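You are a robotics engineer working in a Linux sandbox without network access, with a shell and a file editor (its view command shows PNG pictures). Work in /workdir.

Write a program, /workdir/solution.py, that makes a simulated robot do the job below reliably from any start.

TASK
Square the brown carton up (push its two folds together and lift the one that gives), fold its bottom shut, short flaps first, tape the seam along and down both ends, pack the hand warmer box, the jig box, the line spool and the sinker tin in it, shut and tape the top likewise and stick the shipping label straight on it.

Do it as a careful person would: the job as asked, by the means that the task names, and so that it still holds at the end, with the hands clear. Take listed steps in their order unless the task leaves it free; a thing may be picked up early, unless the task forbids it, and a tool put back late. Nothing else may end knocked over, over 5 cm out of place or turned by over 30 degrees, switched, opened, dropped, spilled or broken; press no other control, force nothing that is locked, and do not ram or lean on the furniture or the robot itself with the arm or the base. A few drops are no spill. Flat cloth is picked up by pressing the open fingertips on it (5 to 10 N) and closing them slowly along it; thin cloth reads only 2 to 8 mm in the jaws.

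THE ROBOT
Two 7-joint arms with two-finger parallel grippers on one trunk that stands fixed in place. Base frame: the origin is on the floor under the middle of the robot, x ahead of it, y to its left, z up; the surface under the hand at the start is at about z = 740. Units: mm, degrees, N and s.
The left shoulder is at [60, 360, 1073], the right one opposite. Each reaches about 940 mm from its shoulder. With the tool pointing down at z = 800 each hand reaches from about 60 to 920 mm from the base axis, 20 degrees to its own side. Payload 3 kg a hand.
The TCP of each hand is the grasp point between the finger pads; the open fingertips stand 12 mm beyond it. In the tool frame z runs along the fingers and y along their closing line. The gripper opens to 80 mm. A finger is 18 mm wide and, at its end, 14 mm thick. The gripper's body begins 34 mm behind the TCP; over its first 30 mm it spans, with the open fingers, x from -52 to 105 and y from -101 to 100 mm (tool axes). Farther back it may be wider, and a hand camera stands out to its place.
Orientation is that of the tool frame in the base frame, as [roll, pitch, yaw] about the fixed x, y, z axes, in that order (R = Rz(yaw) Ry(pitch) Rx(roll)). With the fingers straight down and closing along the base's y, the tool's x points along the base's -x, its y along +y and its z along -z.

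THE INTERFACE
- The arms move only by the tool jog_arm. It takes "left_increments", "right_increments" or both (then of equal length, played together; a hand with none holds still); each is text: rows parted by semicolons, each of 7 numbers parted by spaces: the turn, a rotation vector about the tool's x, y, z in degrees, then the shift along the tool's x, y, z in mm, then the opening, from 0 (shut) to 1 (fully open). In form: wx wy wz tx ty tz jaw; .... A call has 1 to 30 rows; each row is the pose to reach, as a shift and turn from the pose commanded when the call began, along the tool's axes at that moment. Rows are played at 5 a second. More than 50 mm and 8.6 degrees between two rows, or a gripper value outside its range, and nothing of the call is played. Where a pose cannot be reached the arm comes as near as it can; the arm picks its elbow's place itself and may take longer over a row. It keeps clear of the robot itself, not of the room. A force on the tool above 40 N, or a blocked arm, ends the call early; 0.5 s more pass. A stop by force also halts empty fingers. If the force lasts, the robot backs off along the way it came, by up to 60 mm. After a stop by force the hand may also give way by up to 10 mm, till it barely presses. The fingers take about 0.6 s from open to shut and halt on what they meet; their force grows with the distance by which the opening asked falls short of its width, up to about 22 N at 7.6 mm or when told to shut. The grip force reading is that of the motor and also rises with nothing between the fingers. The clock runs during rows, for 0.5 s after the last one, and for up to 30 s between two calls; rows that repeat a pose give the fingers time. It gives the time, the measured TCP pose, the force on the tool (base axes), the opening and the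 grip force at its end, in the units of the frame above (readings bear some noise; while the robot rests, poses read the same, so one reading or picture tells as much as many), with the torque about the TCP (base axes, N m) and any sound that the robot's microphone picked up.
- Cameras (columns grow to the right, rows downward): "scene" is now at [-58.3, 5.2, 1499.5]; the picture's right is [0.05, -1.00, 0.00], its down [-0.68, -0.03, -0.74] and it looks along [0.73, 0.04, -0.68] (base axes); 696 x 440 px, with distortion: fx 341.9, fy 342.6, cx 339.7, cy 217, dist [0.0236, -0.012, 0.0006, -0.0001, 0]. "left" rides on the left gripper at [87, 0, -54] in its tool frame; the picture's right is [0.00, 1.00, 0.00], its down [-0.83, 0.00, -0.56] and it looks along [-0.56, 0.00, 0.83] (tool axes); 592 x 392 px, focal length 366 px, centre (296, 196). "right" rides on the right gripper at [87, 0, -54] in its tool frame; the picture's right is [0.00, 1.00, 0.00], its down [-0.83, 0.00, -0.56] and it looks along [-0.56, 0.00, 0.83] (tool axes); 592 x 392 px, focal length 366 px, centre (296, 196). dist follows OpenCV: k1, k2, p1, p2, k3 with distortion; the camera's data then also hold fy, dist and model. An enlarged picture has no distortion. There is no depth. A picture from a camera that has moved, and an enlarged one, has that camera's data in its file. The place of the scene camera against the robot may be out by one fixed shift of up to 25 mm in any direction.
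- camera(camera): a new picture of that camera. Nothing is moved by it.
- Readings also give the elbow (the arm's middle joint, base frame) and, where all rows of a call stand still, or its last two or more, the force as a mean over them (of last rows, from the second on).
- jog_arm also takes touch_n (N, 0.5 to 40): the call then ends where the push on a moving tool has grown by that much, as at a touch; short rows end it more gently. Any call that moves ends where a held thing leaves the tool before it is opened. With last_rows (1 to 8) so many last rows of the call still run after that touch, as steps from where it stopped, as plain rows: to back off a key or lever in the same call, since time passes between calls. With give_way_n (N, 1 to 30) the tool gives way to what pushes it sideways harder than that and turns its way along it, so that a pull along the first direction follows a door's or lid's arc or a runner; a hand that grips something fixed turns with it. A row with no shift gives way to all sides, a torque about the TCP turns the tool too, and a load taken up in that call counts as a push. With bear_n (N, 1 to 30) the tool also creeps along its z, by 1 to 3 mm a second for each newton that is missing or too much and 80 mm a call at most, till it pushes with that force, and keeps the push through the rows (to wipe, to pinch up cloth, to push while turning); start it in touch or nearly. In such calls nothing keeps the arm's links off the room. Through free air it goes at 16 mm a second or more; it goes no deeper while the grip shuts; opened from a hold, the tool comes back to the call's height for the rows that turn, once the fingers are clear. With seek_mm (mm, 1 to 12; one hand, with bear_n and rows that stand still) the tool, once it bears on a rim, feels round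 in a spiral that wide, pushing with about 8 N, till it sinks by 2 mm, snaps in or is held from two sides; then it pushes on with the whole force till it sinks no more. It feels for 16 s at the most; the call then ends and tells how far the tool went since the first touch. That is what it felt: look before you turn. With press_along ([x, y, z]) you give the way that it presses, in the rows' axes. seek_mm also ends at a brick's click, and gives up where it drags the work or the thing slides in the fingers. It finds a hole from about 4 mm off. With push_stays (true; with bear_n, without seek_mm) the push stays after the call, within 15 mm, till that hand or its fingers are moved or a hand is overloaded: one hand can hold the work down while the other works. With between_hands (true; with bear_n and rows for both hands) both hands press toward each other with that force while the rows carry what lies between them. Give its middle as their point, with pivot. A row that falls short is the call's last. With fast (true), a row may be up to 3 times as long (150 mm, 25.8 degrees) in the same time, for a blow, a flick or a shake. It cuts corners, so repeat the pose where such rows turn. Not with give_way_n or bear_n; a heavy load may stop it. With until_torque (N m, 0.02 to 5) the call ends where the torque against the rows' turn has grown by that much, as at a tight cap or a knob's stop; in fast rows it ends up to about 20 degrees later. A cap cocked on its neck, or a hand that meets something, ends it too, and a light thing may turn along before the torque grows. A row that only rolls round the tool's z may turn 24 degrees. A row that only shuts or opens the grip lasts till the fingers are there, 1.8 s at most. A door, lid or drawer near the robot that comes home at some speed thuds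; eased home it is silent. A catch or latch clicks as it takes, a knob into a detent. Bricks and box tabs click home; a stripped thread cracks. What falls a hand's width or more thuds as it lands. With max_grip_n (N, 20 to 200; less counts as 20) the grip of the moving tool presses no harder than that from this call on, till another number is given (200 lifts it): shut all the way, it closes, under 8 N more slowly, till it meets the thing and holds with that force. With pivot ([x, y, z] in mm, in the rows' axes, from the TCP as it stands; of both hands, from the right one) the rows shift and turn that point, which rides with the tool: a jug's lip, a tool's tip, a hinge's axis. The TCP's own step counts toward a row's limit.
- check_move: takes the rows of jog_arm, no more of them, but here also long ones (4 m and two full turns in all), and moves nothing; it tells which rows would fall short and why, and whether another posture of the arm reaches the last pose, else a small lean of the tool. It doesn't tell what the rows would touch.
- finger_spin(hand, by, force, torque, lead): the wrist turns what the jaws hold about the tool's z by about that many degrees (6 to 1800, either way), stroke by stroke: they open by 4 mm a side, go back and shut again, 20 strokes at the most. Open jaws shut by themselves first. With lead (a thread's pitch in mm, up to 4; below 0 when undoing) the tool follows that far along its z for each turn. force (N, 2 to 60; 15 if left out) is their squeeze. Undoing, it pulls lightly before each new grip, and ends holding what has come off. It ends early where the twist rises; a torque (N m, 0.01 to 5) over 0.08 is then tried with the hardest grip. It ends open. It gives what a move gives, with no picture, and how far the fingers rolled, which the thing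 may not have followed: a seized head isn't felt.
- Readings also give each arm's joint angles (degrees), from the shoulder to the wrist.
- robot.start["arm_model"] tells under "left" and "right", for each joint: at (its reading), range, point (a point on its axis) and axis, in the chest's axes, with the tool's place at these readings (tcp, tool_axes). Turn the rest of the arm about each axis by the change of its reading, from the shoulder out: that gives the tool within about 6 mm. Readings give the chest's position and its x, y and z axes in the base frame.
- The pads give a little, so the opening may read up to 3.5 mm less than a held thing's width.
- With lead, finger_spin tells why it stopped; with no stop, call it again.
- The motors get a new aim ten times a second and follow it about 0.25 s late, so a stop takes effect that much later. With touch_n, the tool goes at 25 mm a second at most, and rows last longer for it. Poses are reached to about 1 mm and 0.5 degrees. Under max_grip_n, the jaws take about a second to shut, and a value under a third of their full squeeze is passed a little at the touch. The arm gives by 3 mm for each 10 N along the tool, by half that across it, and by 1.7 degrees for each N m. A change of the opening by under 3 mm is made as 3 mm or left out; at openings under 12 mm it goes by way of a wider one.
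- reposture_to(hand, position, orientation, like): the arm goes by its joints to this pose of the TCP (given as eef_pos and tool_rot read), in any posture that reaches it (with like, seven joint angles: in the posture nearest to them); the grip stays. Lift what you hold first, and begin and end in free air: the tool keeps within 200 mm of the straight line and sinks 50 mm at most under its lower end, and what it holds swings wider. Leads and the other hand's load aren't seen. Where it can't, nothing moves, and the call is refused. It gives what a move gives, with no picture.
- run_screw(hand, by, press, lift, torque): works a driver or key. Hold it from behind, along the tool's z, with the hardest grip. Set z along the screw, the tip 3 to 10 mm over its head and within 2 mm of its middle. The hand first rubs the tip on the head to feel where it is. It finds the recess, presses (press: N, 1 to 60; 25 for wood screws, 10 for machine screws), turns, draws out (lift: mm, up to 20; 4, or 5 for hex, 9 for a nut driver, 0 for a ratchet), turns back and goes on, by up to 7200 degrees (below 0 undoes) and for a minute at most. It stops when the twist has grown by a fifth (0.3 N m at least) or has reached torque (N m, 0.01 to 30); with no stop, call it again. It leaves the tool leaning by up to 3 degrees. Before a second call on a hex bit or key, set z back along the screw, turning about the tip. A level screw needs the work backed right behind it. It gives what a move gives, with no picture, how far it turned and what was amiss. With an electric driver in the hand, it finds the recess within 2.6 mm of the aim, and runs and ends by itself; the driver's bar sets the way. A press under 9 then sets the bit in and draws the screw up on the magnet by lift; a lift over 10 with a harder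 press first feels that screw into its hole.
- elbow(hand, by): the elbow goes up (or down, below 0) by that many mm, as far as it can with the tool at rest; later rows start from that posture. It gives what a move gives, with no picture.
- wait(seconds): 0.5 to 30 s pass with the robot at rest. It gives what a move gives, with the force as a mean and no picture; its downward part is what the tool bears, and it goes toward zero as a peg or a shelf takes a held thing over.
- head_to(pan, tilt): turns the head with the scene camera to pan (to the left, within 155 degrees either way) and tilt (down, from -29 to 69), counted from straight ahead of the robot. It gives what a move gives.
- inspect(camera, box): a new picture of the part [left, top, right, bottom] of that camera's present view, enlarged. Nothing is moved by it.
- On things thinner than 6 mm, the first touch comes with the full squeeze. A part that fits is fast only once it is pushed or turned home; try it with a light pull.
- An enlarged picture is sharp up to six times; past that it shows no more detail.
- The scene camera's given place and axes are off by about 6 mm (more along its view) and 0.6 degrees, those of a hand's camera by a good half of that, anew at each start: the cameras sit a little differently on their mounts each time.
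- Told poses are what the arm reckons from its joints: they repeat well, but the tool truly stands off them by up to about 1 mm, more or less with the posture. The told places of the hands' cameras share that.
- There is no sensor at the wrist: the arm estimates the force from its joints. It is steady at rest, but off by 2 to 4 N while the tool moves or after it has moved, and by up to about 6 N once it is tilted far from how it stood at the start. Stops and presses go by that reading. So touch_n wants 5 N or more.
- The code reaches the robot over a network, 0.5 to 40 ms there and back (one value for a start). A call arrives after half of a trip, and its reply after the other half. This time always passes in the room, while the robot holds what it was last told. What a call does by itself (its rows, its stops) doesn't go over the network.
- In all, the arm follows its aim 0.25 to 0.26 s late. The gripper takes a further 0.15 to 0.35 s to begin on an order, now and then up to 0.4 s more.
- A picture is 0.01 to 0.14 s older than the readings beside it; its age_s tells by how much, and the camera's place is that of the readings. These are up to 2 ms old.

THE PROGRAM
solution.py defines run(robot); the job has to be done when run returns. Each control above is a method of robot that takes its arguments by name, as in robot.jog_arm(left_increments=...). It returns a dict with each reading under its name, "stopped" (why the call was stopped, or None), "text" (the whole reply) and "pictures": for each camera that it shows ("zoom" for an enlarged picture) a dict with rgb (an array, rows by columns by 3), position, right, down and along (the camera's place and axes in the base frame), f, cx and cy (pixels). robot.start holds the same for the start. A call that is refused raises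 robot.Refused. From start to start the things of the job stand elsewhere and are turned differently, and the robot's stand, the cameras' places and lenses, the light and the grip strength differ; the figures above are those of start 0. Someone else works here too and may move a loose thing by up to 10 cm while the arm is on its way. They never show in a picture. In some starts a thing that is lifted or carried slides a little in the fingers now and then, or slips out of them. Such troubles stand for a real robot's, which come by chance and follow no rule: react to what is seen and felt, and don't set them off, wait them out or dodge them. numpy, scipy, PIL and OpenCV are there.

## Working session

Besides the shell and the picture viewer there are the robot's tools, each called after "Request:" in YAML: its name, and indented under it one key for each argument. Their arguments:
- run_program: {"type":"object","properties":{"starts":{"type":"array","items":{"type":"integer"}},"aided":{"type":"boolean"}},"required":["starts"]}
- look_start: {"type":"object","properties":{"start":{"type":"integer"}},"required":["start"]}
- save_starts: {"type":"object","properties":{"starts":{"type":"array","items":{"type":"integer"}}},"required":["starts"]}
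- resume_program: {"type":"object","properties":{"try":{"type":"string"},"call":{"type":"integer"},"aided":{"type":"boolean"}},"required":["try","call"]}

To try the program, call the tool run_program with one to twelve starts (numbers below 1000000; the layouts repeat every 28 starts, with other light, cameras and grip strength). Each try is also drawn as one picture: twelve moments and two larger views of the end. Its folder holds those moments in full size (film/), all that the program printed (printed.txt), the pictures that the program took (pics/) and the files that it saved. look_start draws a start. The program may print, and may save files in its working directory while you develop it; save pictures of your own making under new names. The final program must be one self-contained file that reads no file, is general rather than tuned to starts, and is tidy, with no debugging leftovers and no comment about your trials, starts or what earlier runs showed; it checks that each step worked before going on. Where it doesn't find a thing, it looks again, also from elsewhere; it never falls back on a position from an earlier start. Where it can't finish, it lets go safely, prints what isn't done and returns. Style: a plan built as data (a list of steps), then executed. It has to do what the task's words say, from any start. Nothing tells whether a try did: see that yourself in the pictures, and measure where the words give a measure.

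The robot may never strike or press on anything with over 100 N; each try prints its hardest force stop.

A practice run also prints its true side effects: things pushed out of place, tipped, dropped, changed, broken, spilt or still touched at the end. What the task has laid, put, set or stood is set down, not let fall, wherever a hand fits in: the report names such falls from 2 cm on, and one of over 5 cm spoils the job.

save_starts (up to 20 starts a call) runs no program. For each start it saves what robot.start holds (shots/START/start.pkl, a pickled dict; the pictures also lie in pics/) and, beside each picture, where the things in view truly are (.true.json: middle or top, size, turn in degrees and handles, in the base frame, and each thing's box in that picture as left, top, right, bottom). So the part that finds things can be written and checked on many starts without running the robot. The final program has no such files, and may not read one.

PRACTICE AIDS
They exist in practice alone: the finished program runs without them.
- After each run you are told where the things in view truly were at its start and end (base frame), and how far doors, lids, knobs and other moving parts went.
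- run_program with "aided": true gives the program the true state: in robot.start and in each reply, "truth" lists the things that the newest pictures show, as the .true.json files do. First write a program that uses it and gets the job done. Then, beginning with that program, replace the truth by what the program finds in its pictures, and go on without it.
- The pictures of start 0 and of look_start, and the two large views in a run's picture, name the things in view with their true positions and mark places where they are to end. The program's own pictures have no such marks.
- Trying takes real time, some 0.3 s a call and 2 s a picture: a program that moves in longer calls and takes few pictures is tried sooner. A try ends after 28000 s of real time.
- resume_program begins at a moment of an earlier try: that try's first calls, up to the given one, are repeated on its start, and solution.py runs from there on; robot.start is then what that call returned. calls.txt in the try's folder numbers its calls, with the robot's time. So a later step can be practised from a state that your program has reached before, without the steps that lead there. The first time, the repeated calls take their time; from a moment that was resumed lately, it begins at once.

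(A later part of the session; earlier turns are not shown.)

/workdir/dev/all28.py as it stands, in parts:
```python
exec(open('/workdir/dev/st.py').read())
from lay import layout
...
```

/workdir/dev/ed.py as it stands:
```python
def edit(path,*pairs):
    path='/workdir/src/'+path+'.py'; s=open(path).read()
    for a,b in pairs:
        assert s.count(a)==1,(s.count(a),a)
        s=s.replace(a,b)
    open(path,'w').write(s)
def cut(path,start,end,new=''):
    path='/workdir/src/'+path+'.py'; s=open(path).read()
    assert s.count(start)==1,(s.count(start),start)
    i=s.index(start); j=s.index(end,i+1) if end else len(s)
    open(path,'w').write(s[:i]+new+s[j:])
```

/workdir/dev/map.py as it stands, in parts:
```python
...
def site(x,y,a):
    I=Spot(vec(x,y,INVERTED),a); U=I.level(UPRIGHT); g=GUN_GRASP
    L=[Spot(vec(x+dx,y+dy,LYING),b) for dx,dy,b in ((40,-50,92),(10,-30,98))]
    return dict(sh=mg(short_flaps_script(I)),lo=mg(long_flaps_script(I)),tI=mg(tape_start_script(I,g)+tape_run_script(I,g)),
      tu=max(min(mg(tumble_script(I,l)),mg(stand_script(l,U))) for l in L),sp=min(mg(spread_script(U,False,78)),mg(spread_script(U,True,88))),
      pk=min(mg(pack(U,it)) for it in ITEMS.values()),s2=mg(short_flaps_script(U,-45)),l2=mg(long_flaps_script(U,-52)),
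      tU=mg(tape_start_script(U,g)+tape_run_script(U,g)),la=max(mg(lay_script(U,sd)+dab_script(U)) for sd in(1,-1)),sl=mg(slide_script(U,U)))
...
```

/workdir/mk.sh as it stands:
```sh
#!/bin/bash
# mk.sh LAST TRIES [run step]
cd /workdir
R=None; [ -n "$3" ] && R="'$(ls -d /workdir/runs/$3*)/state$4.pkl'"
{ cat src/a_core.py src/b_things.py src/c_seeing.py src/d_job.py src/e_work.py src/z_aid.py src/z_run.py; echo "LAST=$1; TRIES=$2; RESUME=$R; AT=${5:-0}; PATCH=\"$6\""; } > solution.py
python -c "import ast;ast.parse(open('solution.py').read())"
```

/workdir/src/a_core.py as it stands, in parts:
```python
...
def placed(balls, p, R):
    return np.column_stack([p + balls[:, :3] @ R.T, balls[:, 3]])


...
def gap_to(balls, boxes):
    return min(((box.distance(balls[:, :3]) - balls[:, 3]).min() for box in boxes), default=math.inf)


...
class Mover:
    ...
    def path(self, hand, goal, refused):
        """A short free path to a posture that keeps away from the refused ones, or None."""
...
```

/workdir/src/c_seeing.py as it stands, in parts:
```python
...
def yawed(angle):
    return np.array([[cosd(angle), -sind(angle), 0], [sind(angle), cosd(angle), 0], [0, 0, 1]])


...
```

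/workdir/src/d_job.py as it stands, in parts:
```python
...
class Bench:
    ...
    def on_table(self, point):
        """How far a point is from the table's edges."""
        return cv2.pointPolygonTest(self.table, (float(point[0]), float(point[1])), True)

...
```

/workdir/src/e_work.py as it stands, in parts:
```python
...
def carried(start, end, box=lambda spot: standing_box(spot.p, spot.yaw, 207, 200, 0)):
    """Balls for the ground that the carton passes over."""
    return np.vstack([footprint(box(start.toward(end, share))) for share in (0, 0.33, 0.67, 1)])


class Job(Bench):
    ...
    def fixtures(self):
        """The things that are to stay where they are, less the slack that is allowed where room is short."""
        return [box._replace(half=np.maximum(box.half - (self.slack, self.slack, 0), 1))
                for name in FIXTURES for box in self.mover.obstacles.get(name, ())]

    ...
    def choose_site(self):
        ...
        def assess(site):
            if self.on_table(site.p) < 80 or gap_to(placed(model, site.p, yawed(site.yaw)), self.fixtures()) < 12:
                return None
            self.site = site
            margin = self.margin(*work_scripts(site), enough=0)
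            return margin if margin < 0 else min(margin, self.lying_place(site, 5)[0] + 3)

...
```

```bash
cd /workdir && cat > /tmp/e5.py <<'E'
import sys; sys.path.insert(0,'/workdir/dev')
from ed import *
edit('e_work',('''            if self.on_table(site.p) < 80 or gap_to(placed(model, site.p, yawed(site.yaw)), self.fixtures()) < 12:
                return None
''','''            if (self.on_table(site.p) < 80 or gap_to(carried(site, site), self.fixtures()) < 8
                    or gap_to(placed(model, site.p, yawed(site.yaw)), self.fixtures()) < 12):
                return None
'''))
E
python /tmp/e5.py && ./mk.sh 99 8 && OMP_NUM_THREADS=1 python dev/all28.py "range(28)" > /tmp/all_after2.txt 2>&1; diff <(sed 's/ [0-9]*s$//' /tmp/all_after.txt) <(sed 's/ [0-9]*s$//' /tmp/all_after2.txt); cat src/c_seeing.py
```

```text
9c9
<  8 c[ 650. -275.] f[822. -91.] site 590,-60,118 m12 sq [-60.  40.] 0 st 8 0 ly 22 0 sl 11 label 590,80,90 l1
---
>  8 c[ 650. -275.] f[822. -91.] site 590,-60,118 m12 sq [-60.  60.] 0 st 12 0 ly 22 0 sl 11 label 590,80,90 l1
18,19c18,19
< 17 c[ 650. -275.] f[849. -87.] site 600,-60,118 m12 sq [-45.  20.] 0 st 8 0 ly 23 0 sl 22 label 600,-200,90 l1
< 18 c[ 577. -214.] f[796. -28.] site 580,-60,118 m11 sq - 0 st 6 0 ly 21 0 sl 13 label 525,90,110 l-1
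---
> 17 c[ 650. -275.] f[849. -87.] site 600,-60,118 m12 sq [-45.  40.] 0 st 11 0 ly 23 0 sl 22 label 600,-200,90 l1
> 18 c[ 577. -214.] f[796. -28.] site 580,-60,118 m11 sq [-16.  39.] 0 st 11 0 ly 21 0 sl 13 label 525,90,110 l-1
21c21
< 20 c[ 600. -225.] f[794. -53.] site 580,-80,118 m11 sq [-45.  20.] 0 st 10 0 ly 18 0 sl 14 label 530,6,120 l-1
---
> 20 c[ 600. -225.] f[794. -53.] site 580,-80,118 m11 sq [-45.  40.] 0 st 12 0 ly 18 0 sl 14 label 530,6,120 l-1


# ---------------------------------------------------------------- seeing

# Ranges of hue, saturation and value, once the picture is tinted so that the table has its colour.
TABLE_COLOUR = vec(98, 135, 124)
COLOURS = {
    "table": ((149, 178), (0.18, 0.42), (0.14, 0.85)),
    "card": ((25, 41), (0.30, 0.64), (0.14, 1.0)),
    "amber": ((27, 40), (0.64, 1.0), (0.2, 1.0)),
    "orange": ((13, 31), (0.6, 1.0), (0.25, 9.0)),
    "red": ((-20, 12), (0.33, 1.0), (0.2, 9.0)),
    "yellow": ((42, 64), (0.45, 1.0), (0.25, 9.0)),
    "green": ((95, 143), (0.2, 1.0), (0.12, 9.0)),
    "blue": ((200, 235), (0.38, 1.0), (0.15, 1.0)),
    "white": ((-60, 300), (0.0, 0.24), (0.68, 9.0)),
    "dark": ((-60, 300), (0.0, 0.17), (0.0, 0.33))}


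class View:
    """A picture sorted into colours, with the place of its camera."""

    def __init__(self, camera, picture, tint):
        self.camera, self.f = camera, picture["f"]
        self.centre = vec(picture["cx"], picture["cy"])
        self.told = Pose(vec(*picture["position"]),
                         np.column_stack([picture[axis] for axis in ("right", "down", "along")]))
        self.correct(np.zeros(6))
        rgb = cv2.GaussianBlur(np.float32(picture["rgb"]) / 255, (0, 0), 0.8)
        self.rgb, self.size = rgb, vec(rgb.shape[1], rgb.shape[0])
        hue, saturation, value = cv2.split(cv2.cvtColor(rgb, cv2.COLOR_RGB2HSV))
        teal = (hue > 135) & (hue < 200) & (saturation > 0.17) & (saturation < 0.45) & (value > 0.25)
        if tint is None or teal.mean() > 0.2:
            tint = TABLE_COLOUR / 255 / np.median(rgb[teal], 0) if teal.any() else np.ones(3)
        self.tint = tint
        self.hsv = cv2.cvtColor(rgb * np.float32(tint), cv2.COLOR_RGB2HSV)
        self.hsv[..., 0] = (self.hsv[..., 0] + 60) % 360 - 60

    def correct(self, error):
        """Takes the camera to be shifted and turned so from where it is told to be."""
        self.p = self.told.p + self.told.R @ error[:3]
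        self.R = self.told.R @ Rotation.from_rotvec(error[3:], degrees=True).as_matrix()

    def hide(self, centres, radii):
        """Blanks out what balls cover."""
        depths = self.depth(centres)
        for pixel, depth, radius in zip(self.project(centres), depths, radii):
            if depth > radius + 15:
                cv2.circle(self.hsv, tuple(np.int32(pixel).tolist()), int(self.f * (radius + 2) / depth),
                           (0, -1, -1), -1)

    def mask(self, *colours):
        return np.any([cv2.inRange(self.hsv, *np.float32(COLOURS[colour]).T.copy()) > 0
                       for colour in colours], 0)

    def depth(self, points):
        return (points - self.p) @ self.R[:, 2]

    def project(self, points):
        local = (points - self.p) @ self.R
        return self.centre + self.f * local[..., :2] / np.maximum(local[..., 2:], 5)

    def shows(self, point, border=0):
        pixel = self.project(point)
        return self.depth(point) > 30 and (pixel > border).all() and (pixel < self.size - border).all()

    def saturation(self, points):
        columns, rows = np.clip(self.project(np.array(points)), 0, self.size - 1).astype(int).T
        return np.median(self.hsv[rows, columns, 1])

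    def on_level(self, pixels, z):
        """Where the rays of pixels meet a level plane."""
        rays = ((pixels - self.centre) / self.f) @ self.R[:, :2].T + self.R[:, 2]
        return self.p + rays * (z - self.p[2]) / np.minimum(rays[..., 2:], -1e-3)

    def blobs(self, colours, z, least):
        """Middles, on a level, of the patches of these colours, the largest first."""
        count, _, stats, middles = cv2.connectedComponentsWithStats(np.uint8(self.mask(*colours)))
        points = self.on_level(middles[1:] + 0.5, z)
        areas = stats[1:, cv2.CC_STAT_AREA] * (self.depth(points) / self.f) ** 2
        return [points[k] for k in np.argsort(-areas) if areas[k] > least]


def drift(first, second):
    """By how many pixels the gun's blue hub and amber roll have shifted in the view of the hand that holds it."""
    before, after = (np.tanh(6 * (view.rgb[..., 0] - view.rgb[..., 2]) / (view.rgb.sum(-1) + 0.12))
                     for view in (first, second))
    likeness = cv2.matchTemplate(after[:265, 75:385], before[45:220, 120:340], cv2.TM_CCOEFF_NORMED)
    _, best, _, place = cv2.minMaxLoc(likeness)
    return math.dist(place, (45, 45)) if best > 0.9 else math.inf


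class Looks(NamedTuple):
    """The colours of a thing, and those that can only be beside it."""
    own: tuple
    beside: tuple = ("table",)


class Canvas:
    """The part of a view round some points, on which outlines are drawn and scored."""

    def __init__(self, view, looks, points, border, grain):
        self.view = view
        pixel = max(view.depth(points.mean(0)), 30) / view.f
        pixels = view.project(points)
        self.low = np.clip(pixels.min(0) - border / pixel, 0, view.size - 2).astype(int)
        high = np.clip(pixels.max(0) + border / pixel, self.low + 2, view.size).astype(int)
        size = np.maximum(np.round((high - self.low) * min(1, pixel / grain)), 2).astype(int)
        self.scale = size / (high - self.low)
        self.area = pixel ** 2 / self.scale.prod()
        self.own, self.beside = (
            cv2.resize(np.float32(view.mask(*colours)[self.low[1]:high[1], self.low[0]:high[0]]),
                       tuple(size.tolist()), interpolation=cv2.INTER_AREA) for colours in looks)
        self.weights = cv2.GaussianBlur(self.own - self.beside, (0, 0), 1.0).ravel() * self.area / 255

    def draw(self, solids):
        pixels = (self.view.project(np.concatenate(solids)) - self.low) * self.scale - 0.5
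        pixels = np.int32(np.clip(pixels, -2000, 2000) * 16)
        cover, first = np.zeros(self.own.shape, np.uint8), 0
        for solid in solids:
            cv2.fillConvexPoly(cover, cv2.convexHull(pixels[first:first + len(solid)]), 255, cv2.LINE_AA, 4)
            first += len(solid)
        return cover

    def tally(self, solids):
        """Areas: in all, of the own colours and of the wrong ones within the outline."""
        inside = cv2.erode(self.draw(solids), np.ones((3, 3), np.uint8)) > 200
        return vec(inside.sum(), self.own[inside].sum(), self.beside[inside].sum()) * self.area


class Fit(NamedTuple):
    """Values of a model; the shares of its outline that show its own colours and wrong ones."""
    values: np.ndarray
    score: float
    seen: float
    wrong: float


def fit(views, looks, model, starts, steps, grain, stiffness=0.0):
    """The values for which the outline of model(values), a list of convex solids, fits the views best.

    The search goes from coarse to fine; stiffness draws each value toward that of the first start."""
    steps, prior = vec(*steps), vec(*starts[0])
    starts = [vec(*start) for start in starts]
    for coarseness, keep in ((3.0, 4), (1.0, 1)):
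        points = np.concatenate([solid for start in starts for solid in model(start)])
        canvases = [Canvas(view, looks, points, 30 * coarseness, grain * coarseness) for view in views]

        def loss(values):
            solids = model(values)
            return (np.sum(stiffness * ((values - prior) / steps) ** 2)
                    - sum(canvas.weights @ canvas.draw(solids).ravel() for canvas in canvases))

        def descend(start, reach):
            simplex = np.vstack([np.zeros(len(steps)), np.eye(len(steps))]) * reach
            found = minimize(lambda shift: loss(start + shift * steps), simplex[0], method="Nelder-Mead",
                             options=dict(initial_simplex=simplex, xatol=0.02 * coarseness, fatol=math.inf))
            return start + found.x * steps

        starts = [descend(descend(start, coarseness), -coarseness / 2)
                  for start in sorted(starts, key=loss)[:keep]]
        starts = [min(starts, key=loss)]
    area, own, wrong = sum(canvas.tally(model(starts[0])) for canvas in canvases)
    return Fit(starts[0], -loss(starts[0]), own / max(area, 1), wrong / max(area, 1))


def block(low, high):
    return np.array(list(itertools.product(*zip(low, high))), float)


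def drum(x, y, radius, low, high):
    ring = [(x + radius * cosd(angle), y + radius * sind(angle)) for angle in range(0, 360, 15)]
    return np.array([(*point, z) for point in ring for z in (low, high)])


def set_at(solids, p, R):
    return [p + solid @ R.T for solid in solids]


def yawed(angle):
    return np.array([[cosd(angle), -sind(angle), 0], [sind(angle), cosd(angle), 0], [0, 0, 1]])


def item_solids(item):
    half = vec(item.length, item.width, item.height) / 2
    return [drum(0, 0, half[0], -half[2], half[2]) if item.round else block(-half, half)]


def slab(ends, reach, normal):
    """A piece of card: its inner face goes by reach from the edge between ends."""
    face = np.vstack([ends, ends + reach])
    return np.vstack([face, face + normal * 3.5])


def carton_solids(upper, lower, corner=90.0):
    """Walls and flaps of the standing carton; flap angles go far, left, near, right, inward from upright."""
    slant = vec(150 * cosd(corner), -150 * sind(corner), 0)
    edges = [X * along + slant * side / 2 for along, side in ((100, 1), (-100, 1), (-100, -1), (100, -1))]
    solids = []
    for k, (start, end) in enumerate([(0, 1), (3, 0), (2, 3), (1, 2)]):
        ends = np.array([edges[start], edges[end]])
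        out = heading(bearing(ends[1] - ends[0]) + 90)
        crease = (SHORT_CREASE if k % 2 else LONG_CREASE) * Z
        solids.append(slab(ends - LONG_CREASE * Z, 2 * LONG_CREASE * Z, out))
        for sign, angle in ((1, upper[k]), (-1, lower[k])):
            solids.append(slab(ends + crease * sign, (Z * sign * cosd(angle) - out * sind(angle)) * FLAP,
                               Z * sign * sind(angle) + out * cosd(angle)))
    return solids


def carton_model(z, values):
    """The carton at x, y, yaw, with the angle of its corners and of its four upper flaps."""
    x, y, yaw, corner, *upper = values
    solids = carton_solids(upper, [90 * (z == UPRIGHT)] * 4, corner)
    if z != LYING:
        return set_at(solids, vec(x, y, z), yawed(yaw))
    middle = vec(x, y, TABLE + 3.5 + 75 * sind(corner)) - heading(yaw) * 75 * cosd(corner)
    return set_at(solids, middle, yawed(yaw) @ vec((1, 0, 0), (0, 0, -1), (0, 1, 0)))


class Kind(NamedTuple):
    """A rigid thing as the cameras see it: its middle's height, the middles of its colours, how it rests."""
    solids: list
    looks: Looks
    z: float
    turns: range = range(1)
    patches: np.ndarray = np.zeros((1, 3))
    rest: np.ndarray = np.eye(3)

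    @property
    def on_edge(self):
        return abs(self.rest[2, 2]) < 0.5

    def tipped(self, rest, height):
        return Kind(set_at(self.solids, 0, rest), self.looks, TABLE + height, range(0, 360, 20),
                    self.patches @ rest.T, rest)

    def guesses(self, *points):
        """The places that it may have if its colour shows at one of the points."""
        return [Spot(point - yawed(yaw) @ patch, yaw) for point in points for patch in self.patches for yaw in self.turns]


GUN, FEEDER, LABEL, LEAFLET = "tape gun", "label feeder", "shipping label", "leaflet"
CARD = Looks(("card",))
KINDS = {
    GUN: Kind([block((-153, -28.5, -16), (-24, -8, 11)), drum(36, 8.7, 36, 22, 23)],
              Looks(("blue",), ("table", "amber")), TABLE + 29, range(0, 360, 20), vec((36, 8.7, 23))),
    FEEDER: Kind([block((-53, -55, -37.5), (53, 55, 36.5))], Looks(("dark",)), TABLE + 37.5, range(0, 90, 20)),
    LABEL: Kind([block((-LABEL_LENGTH / 2, -LABEL_WIDTH / 2, 0), (LABEL_LENGTH / 2, LABEL_WIDTH / 2, 0))],
                Looks(("white",), ("table", "dark")), LABEL_HEIGHT, range(0, 360, 90)),
    **{name: Kind(item_solids(item), Looks((item.colour,)), TABLE + item.height / 2,
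                  range(1) if item.round else range(0, 180, 30)) for name, item in ITEMS.items()}}


def rests(name):
    """The ways in which a thing can come to rest after a fall, the usual one first."""
    kind = KINDS[name]
    if name == GUN:
        roll = drum(37, 7.5, 55, -24, 24)
        kind = kind._replace(solids=[kind.solids[0], roll[roll[:, 1] > 10]], looks=Looks(("blue", "amber", "orange")),
                             patches=vec((37, 20, 0), (0, 0, 0), (-94, -18, 0)))
        return [kind, kind.tipped(rot(X, 90) @ rot(Z, 6.6), 46), kind.tipped(rot(X, -90) @ rot(Z, 21), 63),
                kind.tipped(rot(Y, -3) @ rot(X, 180), 28)]
    if name not in ITEMS:
        return [kind]
    item = ITEMS[name]
    return [kind, kind.tipped(rot(X, 90), item.width / 2), kind.tipped(rot(Y, 90), item.length / 2)][:3 - item.round]


def fit_rigid(views, kind, spots):
    def model(values):
        return set_at(kind.solids, vec(values[0], values[1], kind.z), yawed(values[2]))
    return fit(views, kind.looks, model, [(*spot.p[:2], spot.yaw) for spot in spots], (5, 5, 4), 1.0, (0, 0, 0.2))


def fit_kind(views, kind, spots, least=0.08):
    """The place of a rigid thing, searched from the given ones; None if too little of it shows there."""
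    found = spots and views and fit_rigid(views, kind, spots)
    if not found or found.wrong > 0.07 or found.seen < least:
        return None
    return Spot(vec(*found.values[:2], kind.z), found.values[2])


def table_outline(view):
    """The table's top, a little short of its edges."""
    contours, _ = cv2.findContours(np.uint8(view.mask("table")), cv2.RETR_EXTERNAL, cv2.CHAIN_APPROX_SIMPLE)
    pixels = cv2.convexHull(max(contours, key=cv2.contourArea))[:, 0] + 0.5
    points = view.on_level(pixels, TABLE)
    return np.float32(points[:, :2] + (14, 0))


def leaflet_box(view):
    """The leaflet's board: it leans back from the longest edge where white stands on the table."""
    rows, columns = np.nonzero(view.mask("white")[:-4] & view.mask("table")[4:])
    points = view.on_level(np.column_stack([columns, rows + 2.0]), TABLE)
    best = (0, 0, None)
    for yaw in range(-40, 41):
        ahead = points @ heading(yaw)
        for offset in np.unique(np.round(ahead / 8)) * 8:
            near = np.abs(ahead - offset) < 8
            best = max(best, (near.sum(), yaw, near), key=lambda line: line[0])
    count, yaw, near = best
    if count < 150:
        return []
    low, high = np.percentile(points[near] @ rot(Z, yaw), (4, 96), axis=0)
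    R = rot(Z, yaw) @ rot(Y, 17)
    return [Box(rot(Z, yaw) @ (low + high) / 2 + R @ vec(20, 0, 200), R, vec(25, (high - low)[1] / 2 + 25, 200))]


def camera_errors(sightings):
    """Errors of the cameras' places and the things' places that best explain (view, name, point) sightings."""
    cameras = sorted({view.camera for view, _, _ in sightings})
    names = sorted({name for _, name, _ in sightings})
    pixels = [view.project(point) for view, _, point in sightings]
    places = np.array([np.median([point for _, seen, point in sightings if seen == name], 0) for name in names])
    spread = np.concatenate([[15] * 3 + [0.5] * 3 if camera == "scene" else [3] * 3 + [0.3] * 3
                             for camera in cameras])

    def misses(values):
        errors, shifts = values[:len(spread)].reshape(-1, 6), values[len(spread):].reshape(-1, 2)
        found = [values[:len(spread)] / spread]
        for (view, name, _), pixel in zip(sightings, pixels):
            view.correct(errors[cameras.index(view.camera)])
            k = names.index(name)
            found.append((view.on_level(pixel, places[k, 2]) - places[k])[:2] - shifts[k])
        return np.concatenate(found)

    values = np.zeros(len(spread) + 2 * len(names))
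    for loss in ("linear", "soft_l1", "cauchy"):
        values = least_squares(misses, values, loss=loss, f_scale=1.5).x
    misses(values)
    return dict(zip(cameras, values[:len(spread)].reshape(-1, 6)))


class Eyes:
    """Takes pictures and turns them into views."""

    def __init__(self, mover):
        self.mover, self.robot = mover, mover.robot
        self.errors = {camera: np.zeros(6) for camera in ("scene", *HANDS)}
        self.frames = {camera: View(camera, self.robot.start["pictures"][camera], None) for camera in self.errors}

    def view(self, camera, picture):
        view = View(camera, picture, self.frames[camera].tint)
        view.correct(self.errors[camera])
        for hand in HANDS:
            centres, radii = ARMS[hand].balls(self.mover.joints(hand), hand_balls(self.mover.gap(hand) / 80))
            view.hide(centres[0], radii)
        return view

    def whole(self, camera):
        self.frames[camera] = self.view(camera, self.robot.camera(camera=camera)["pictures"][camera])
        return self.frames[camera]

    def turn_head(self, pan, tilt):
        self.mover.note(self.robot.head_to(pan=pan, tilt=tilt))
        self.whole("scene")

    def frame_now(self, camera):
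        """The camera's whole view as it stands now, without a new picture."""
        view = copy.copy(self.frames[camera])
        if camera in HANDS:
            hand = self.mover.measured(camera)
            view.p, view.R = hand.p + hand.R @ CAMERA.p, hand.R @ CAMERA.R
        return view

    def zoom(self, camera, point, radius):
        """An enlarged view of a ball round a point."""
        view = self.frame_now(camera)
        half = np.clip(radius * view.f / max(view.depth(point), 30), 40, None) * vec(1.3, 1)
        half = np.minimum(half, view.size / 2)
        middle = np.clip(view.project(point), half, view.size - half)
        box = [int(value) for value in (*(middle - half), *(middle + half))]
        return self.view(camera, self.robot.inspect(camera=camera, box=box)["pictures"]["zoom"])

    def look(self, point, radius, cameras=("scene", *HANDS)):
        """Views of a place from those cameras that face it."""
        return [self.zoom(camera, point, radius) for camera in cameras
                if self.frame_now(camera).shows(point, 10)]
```

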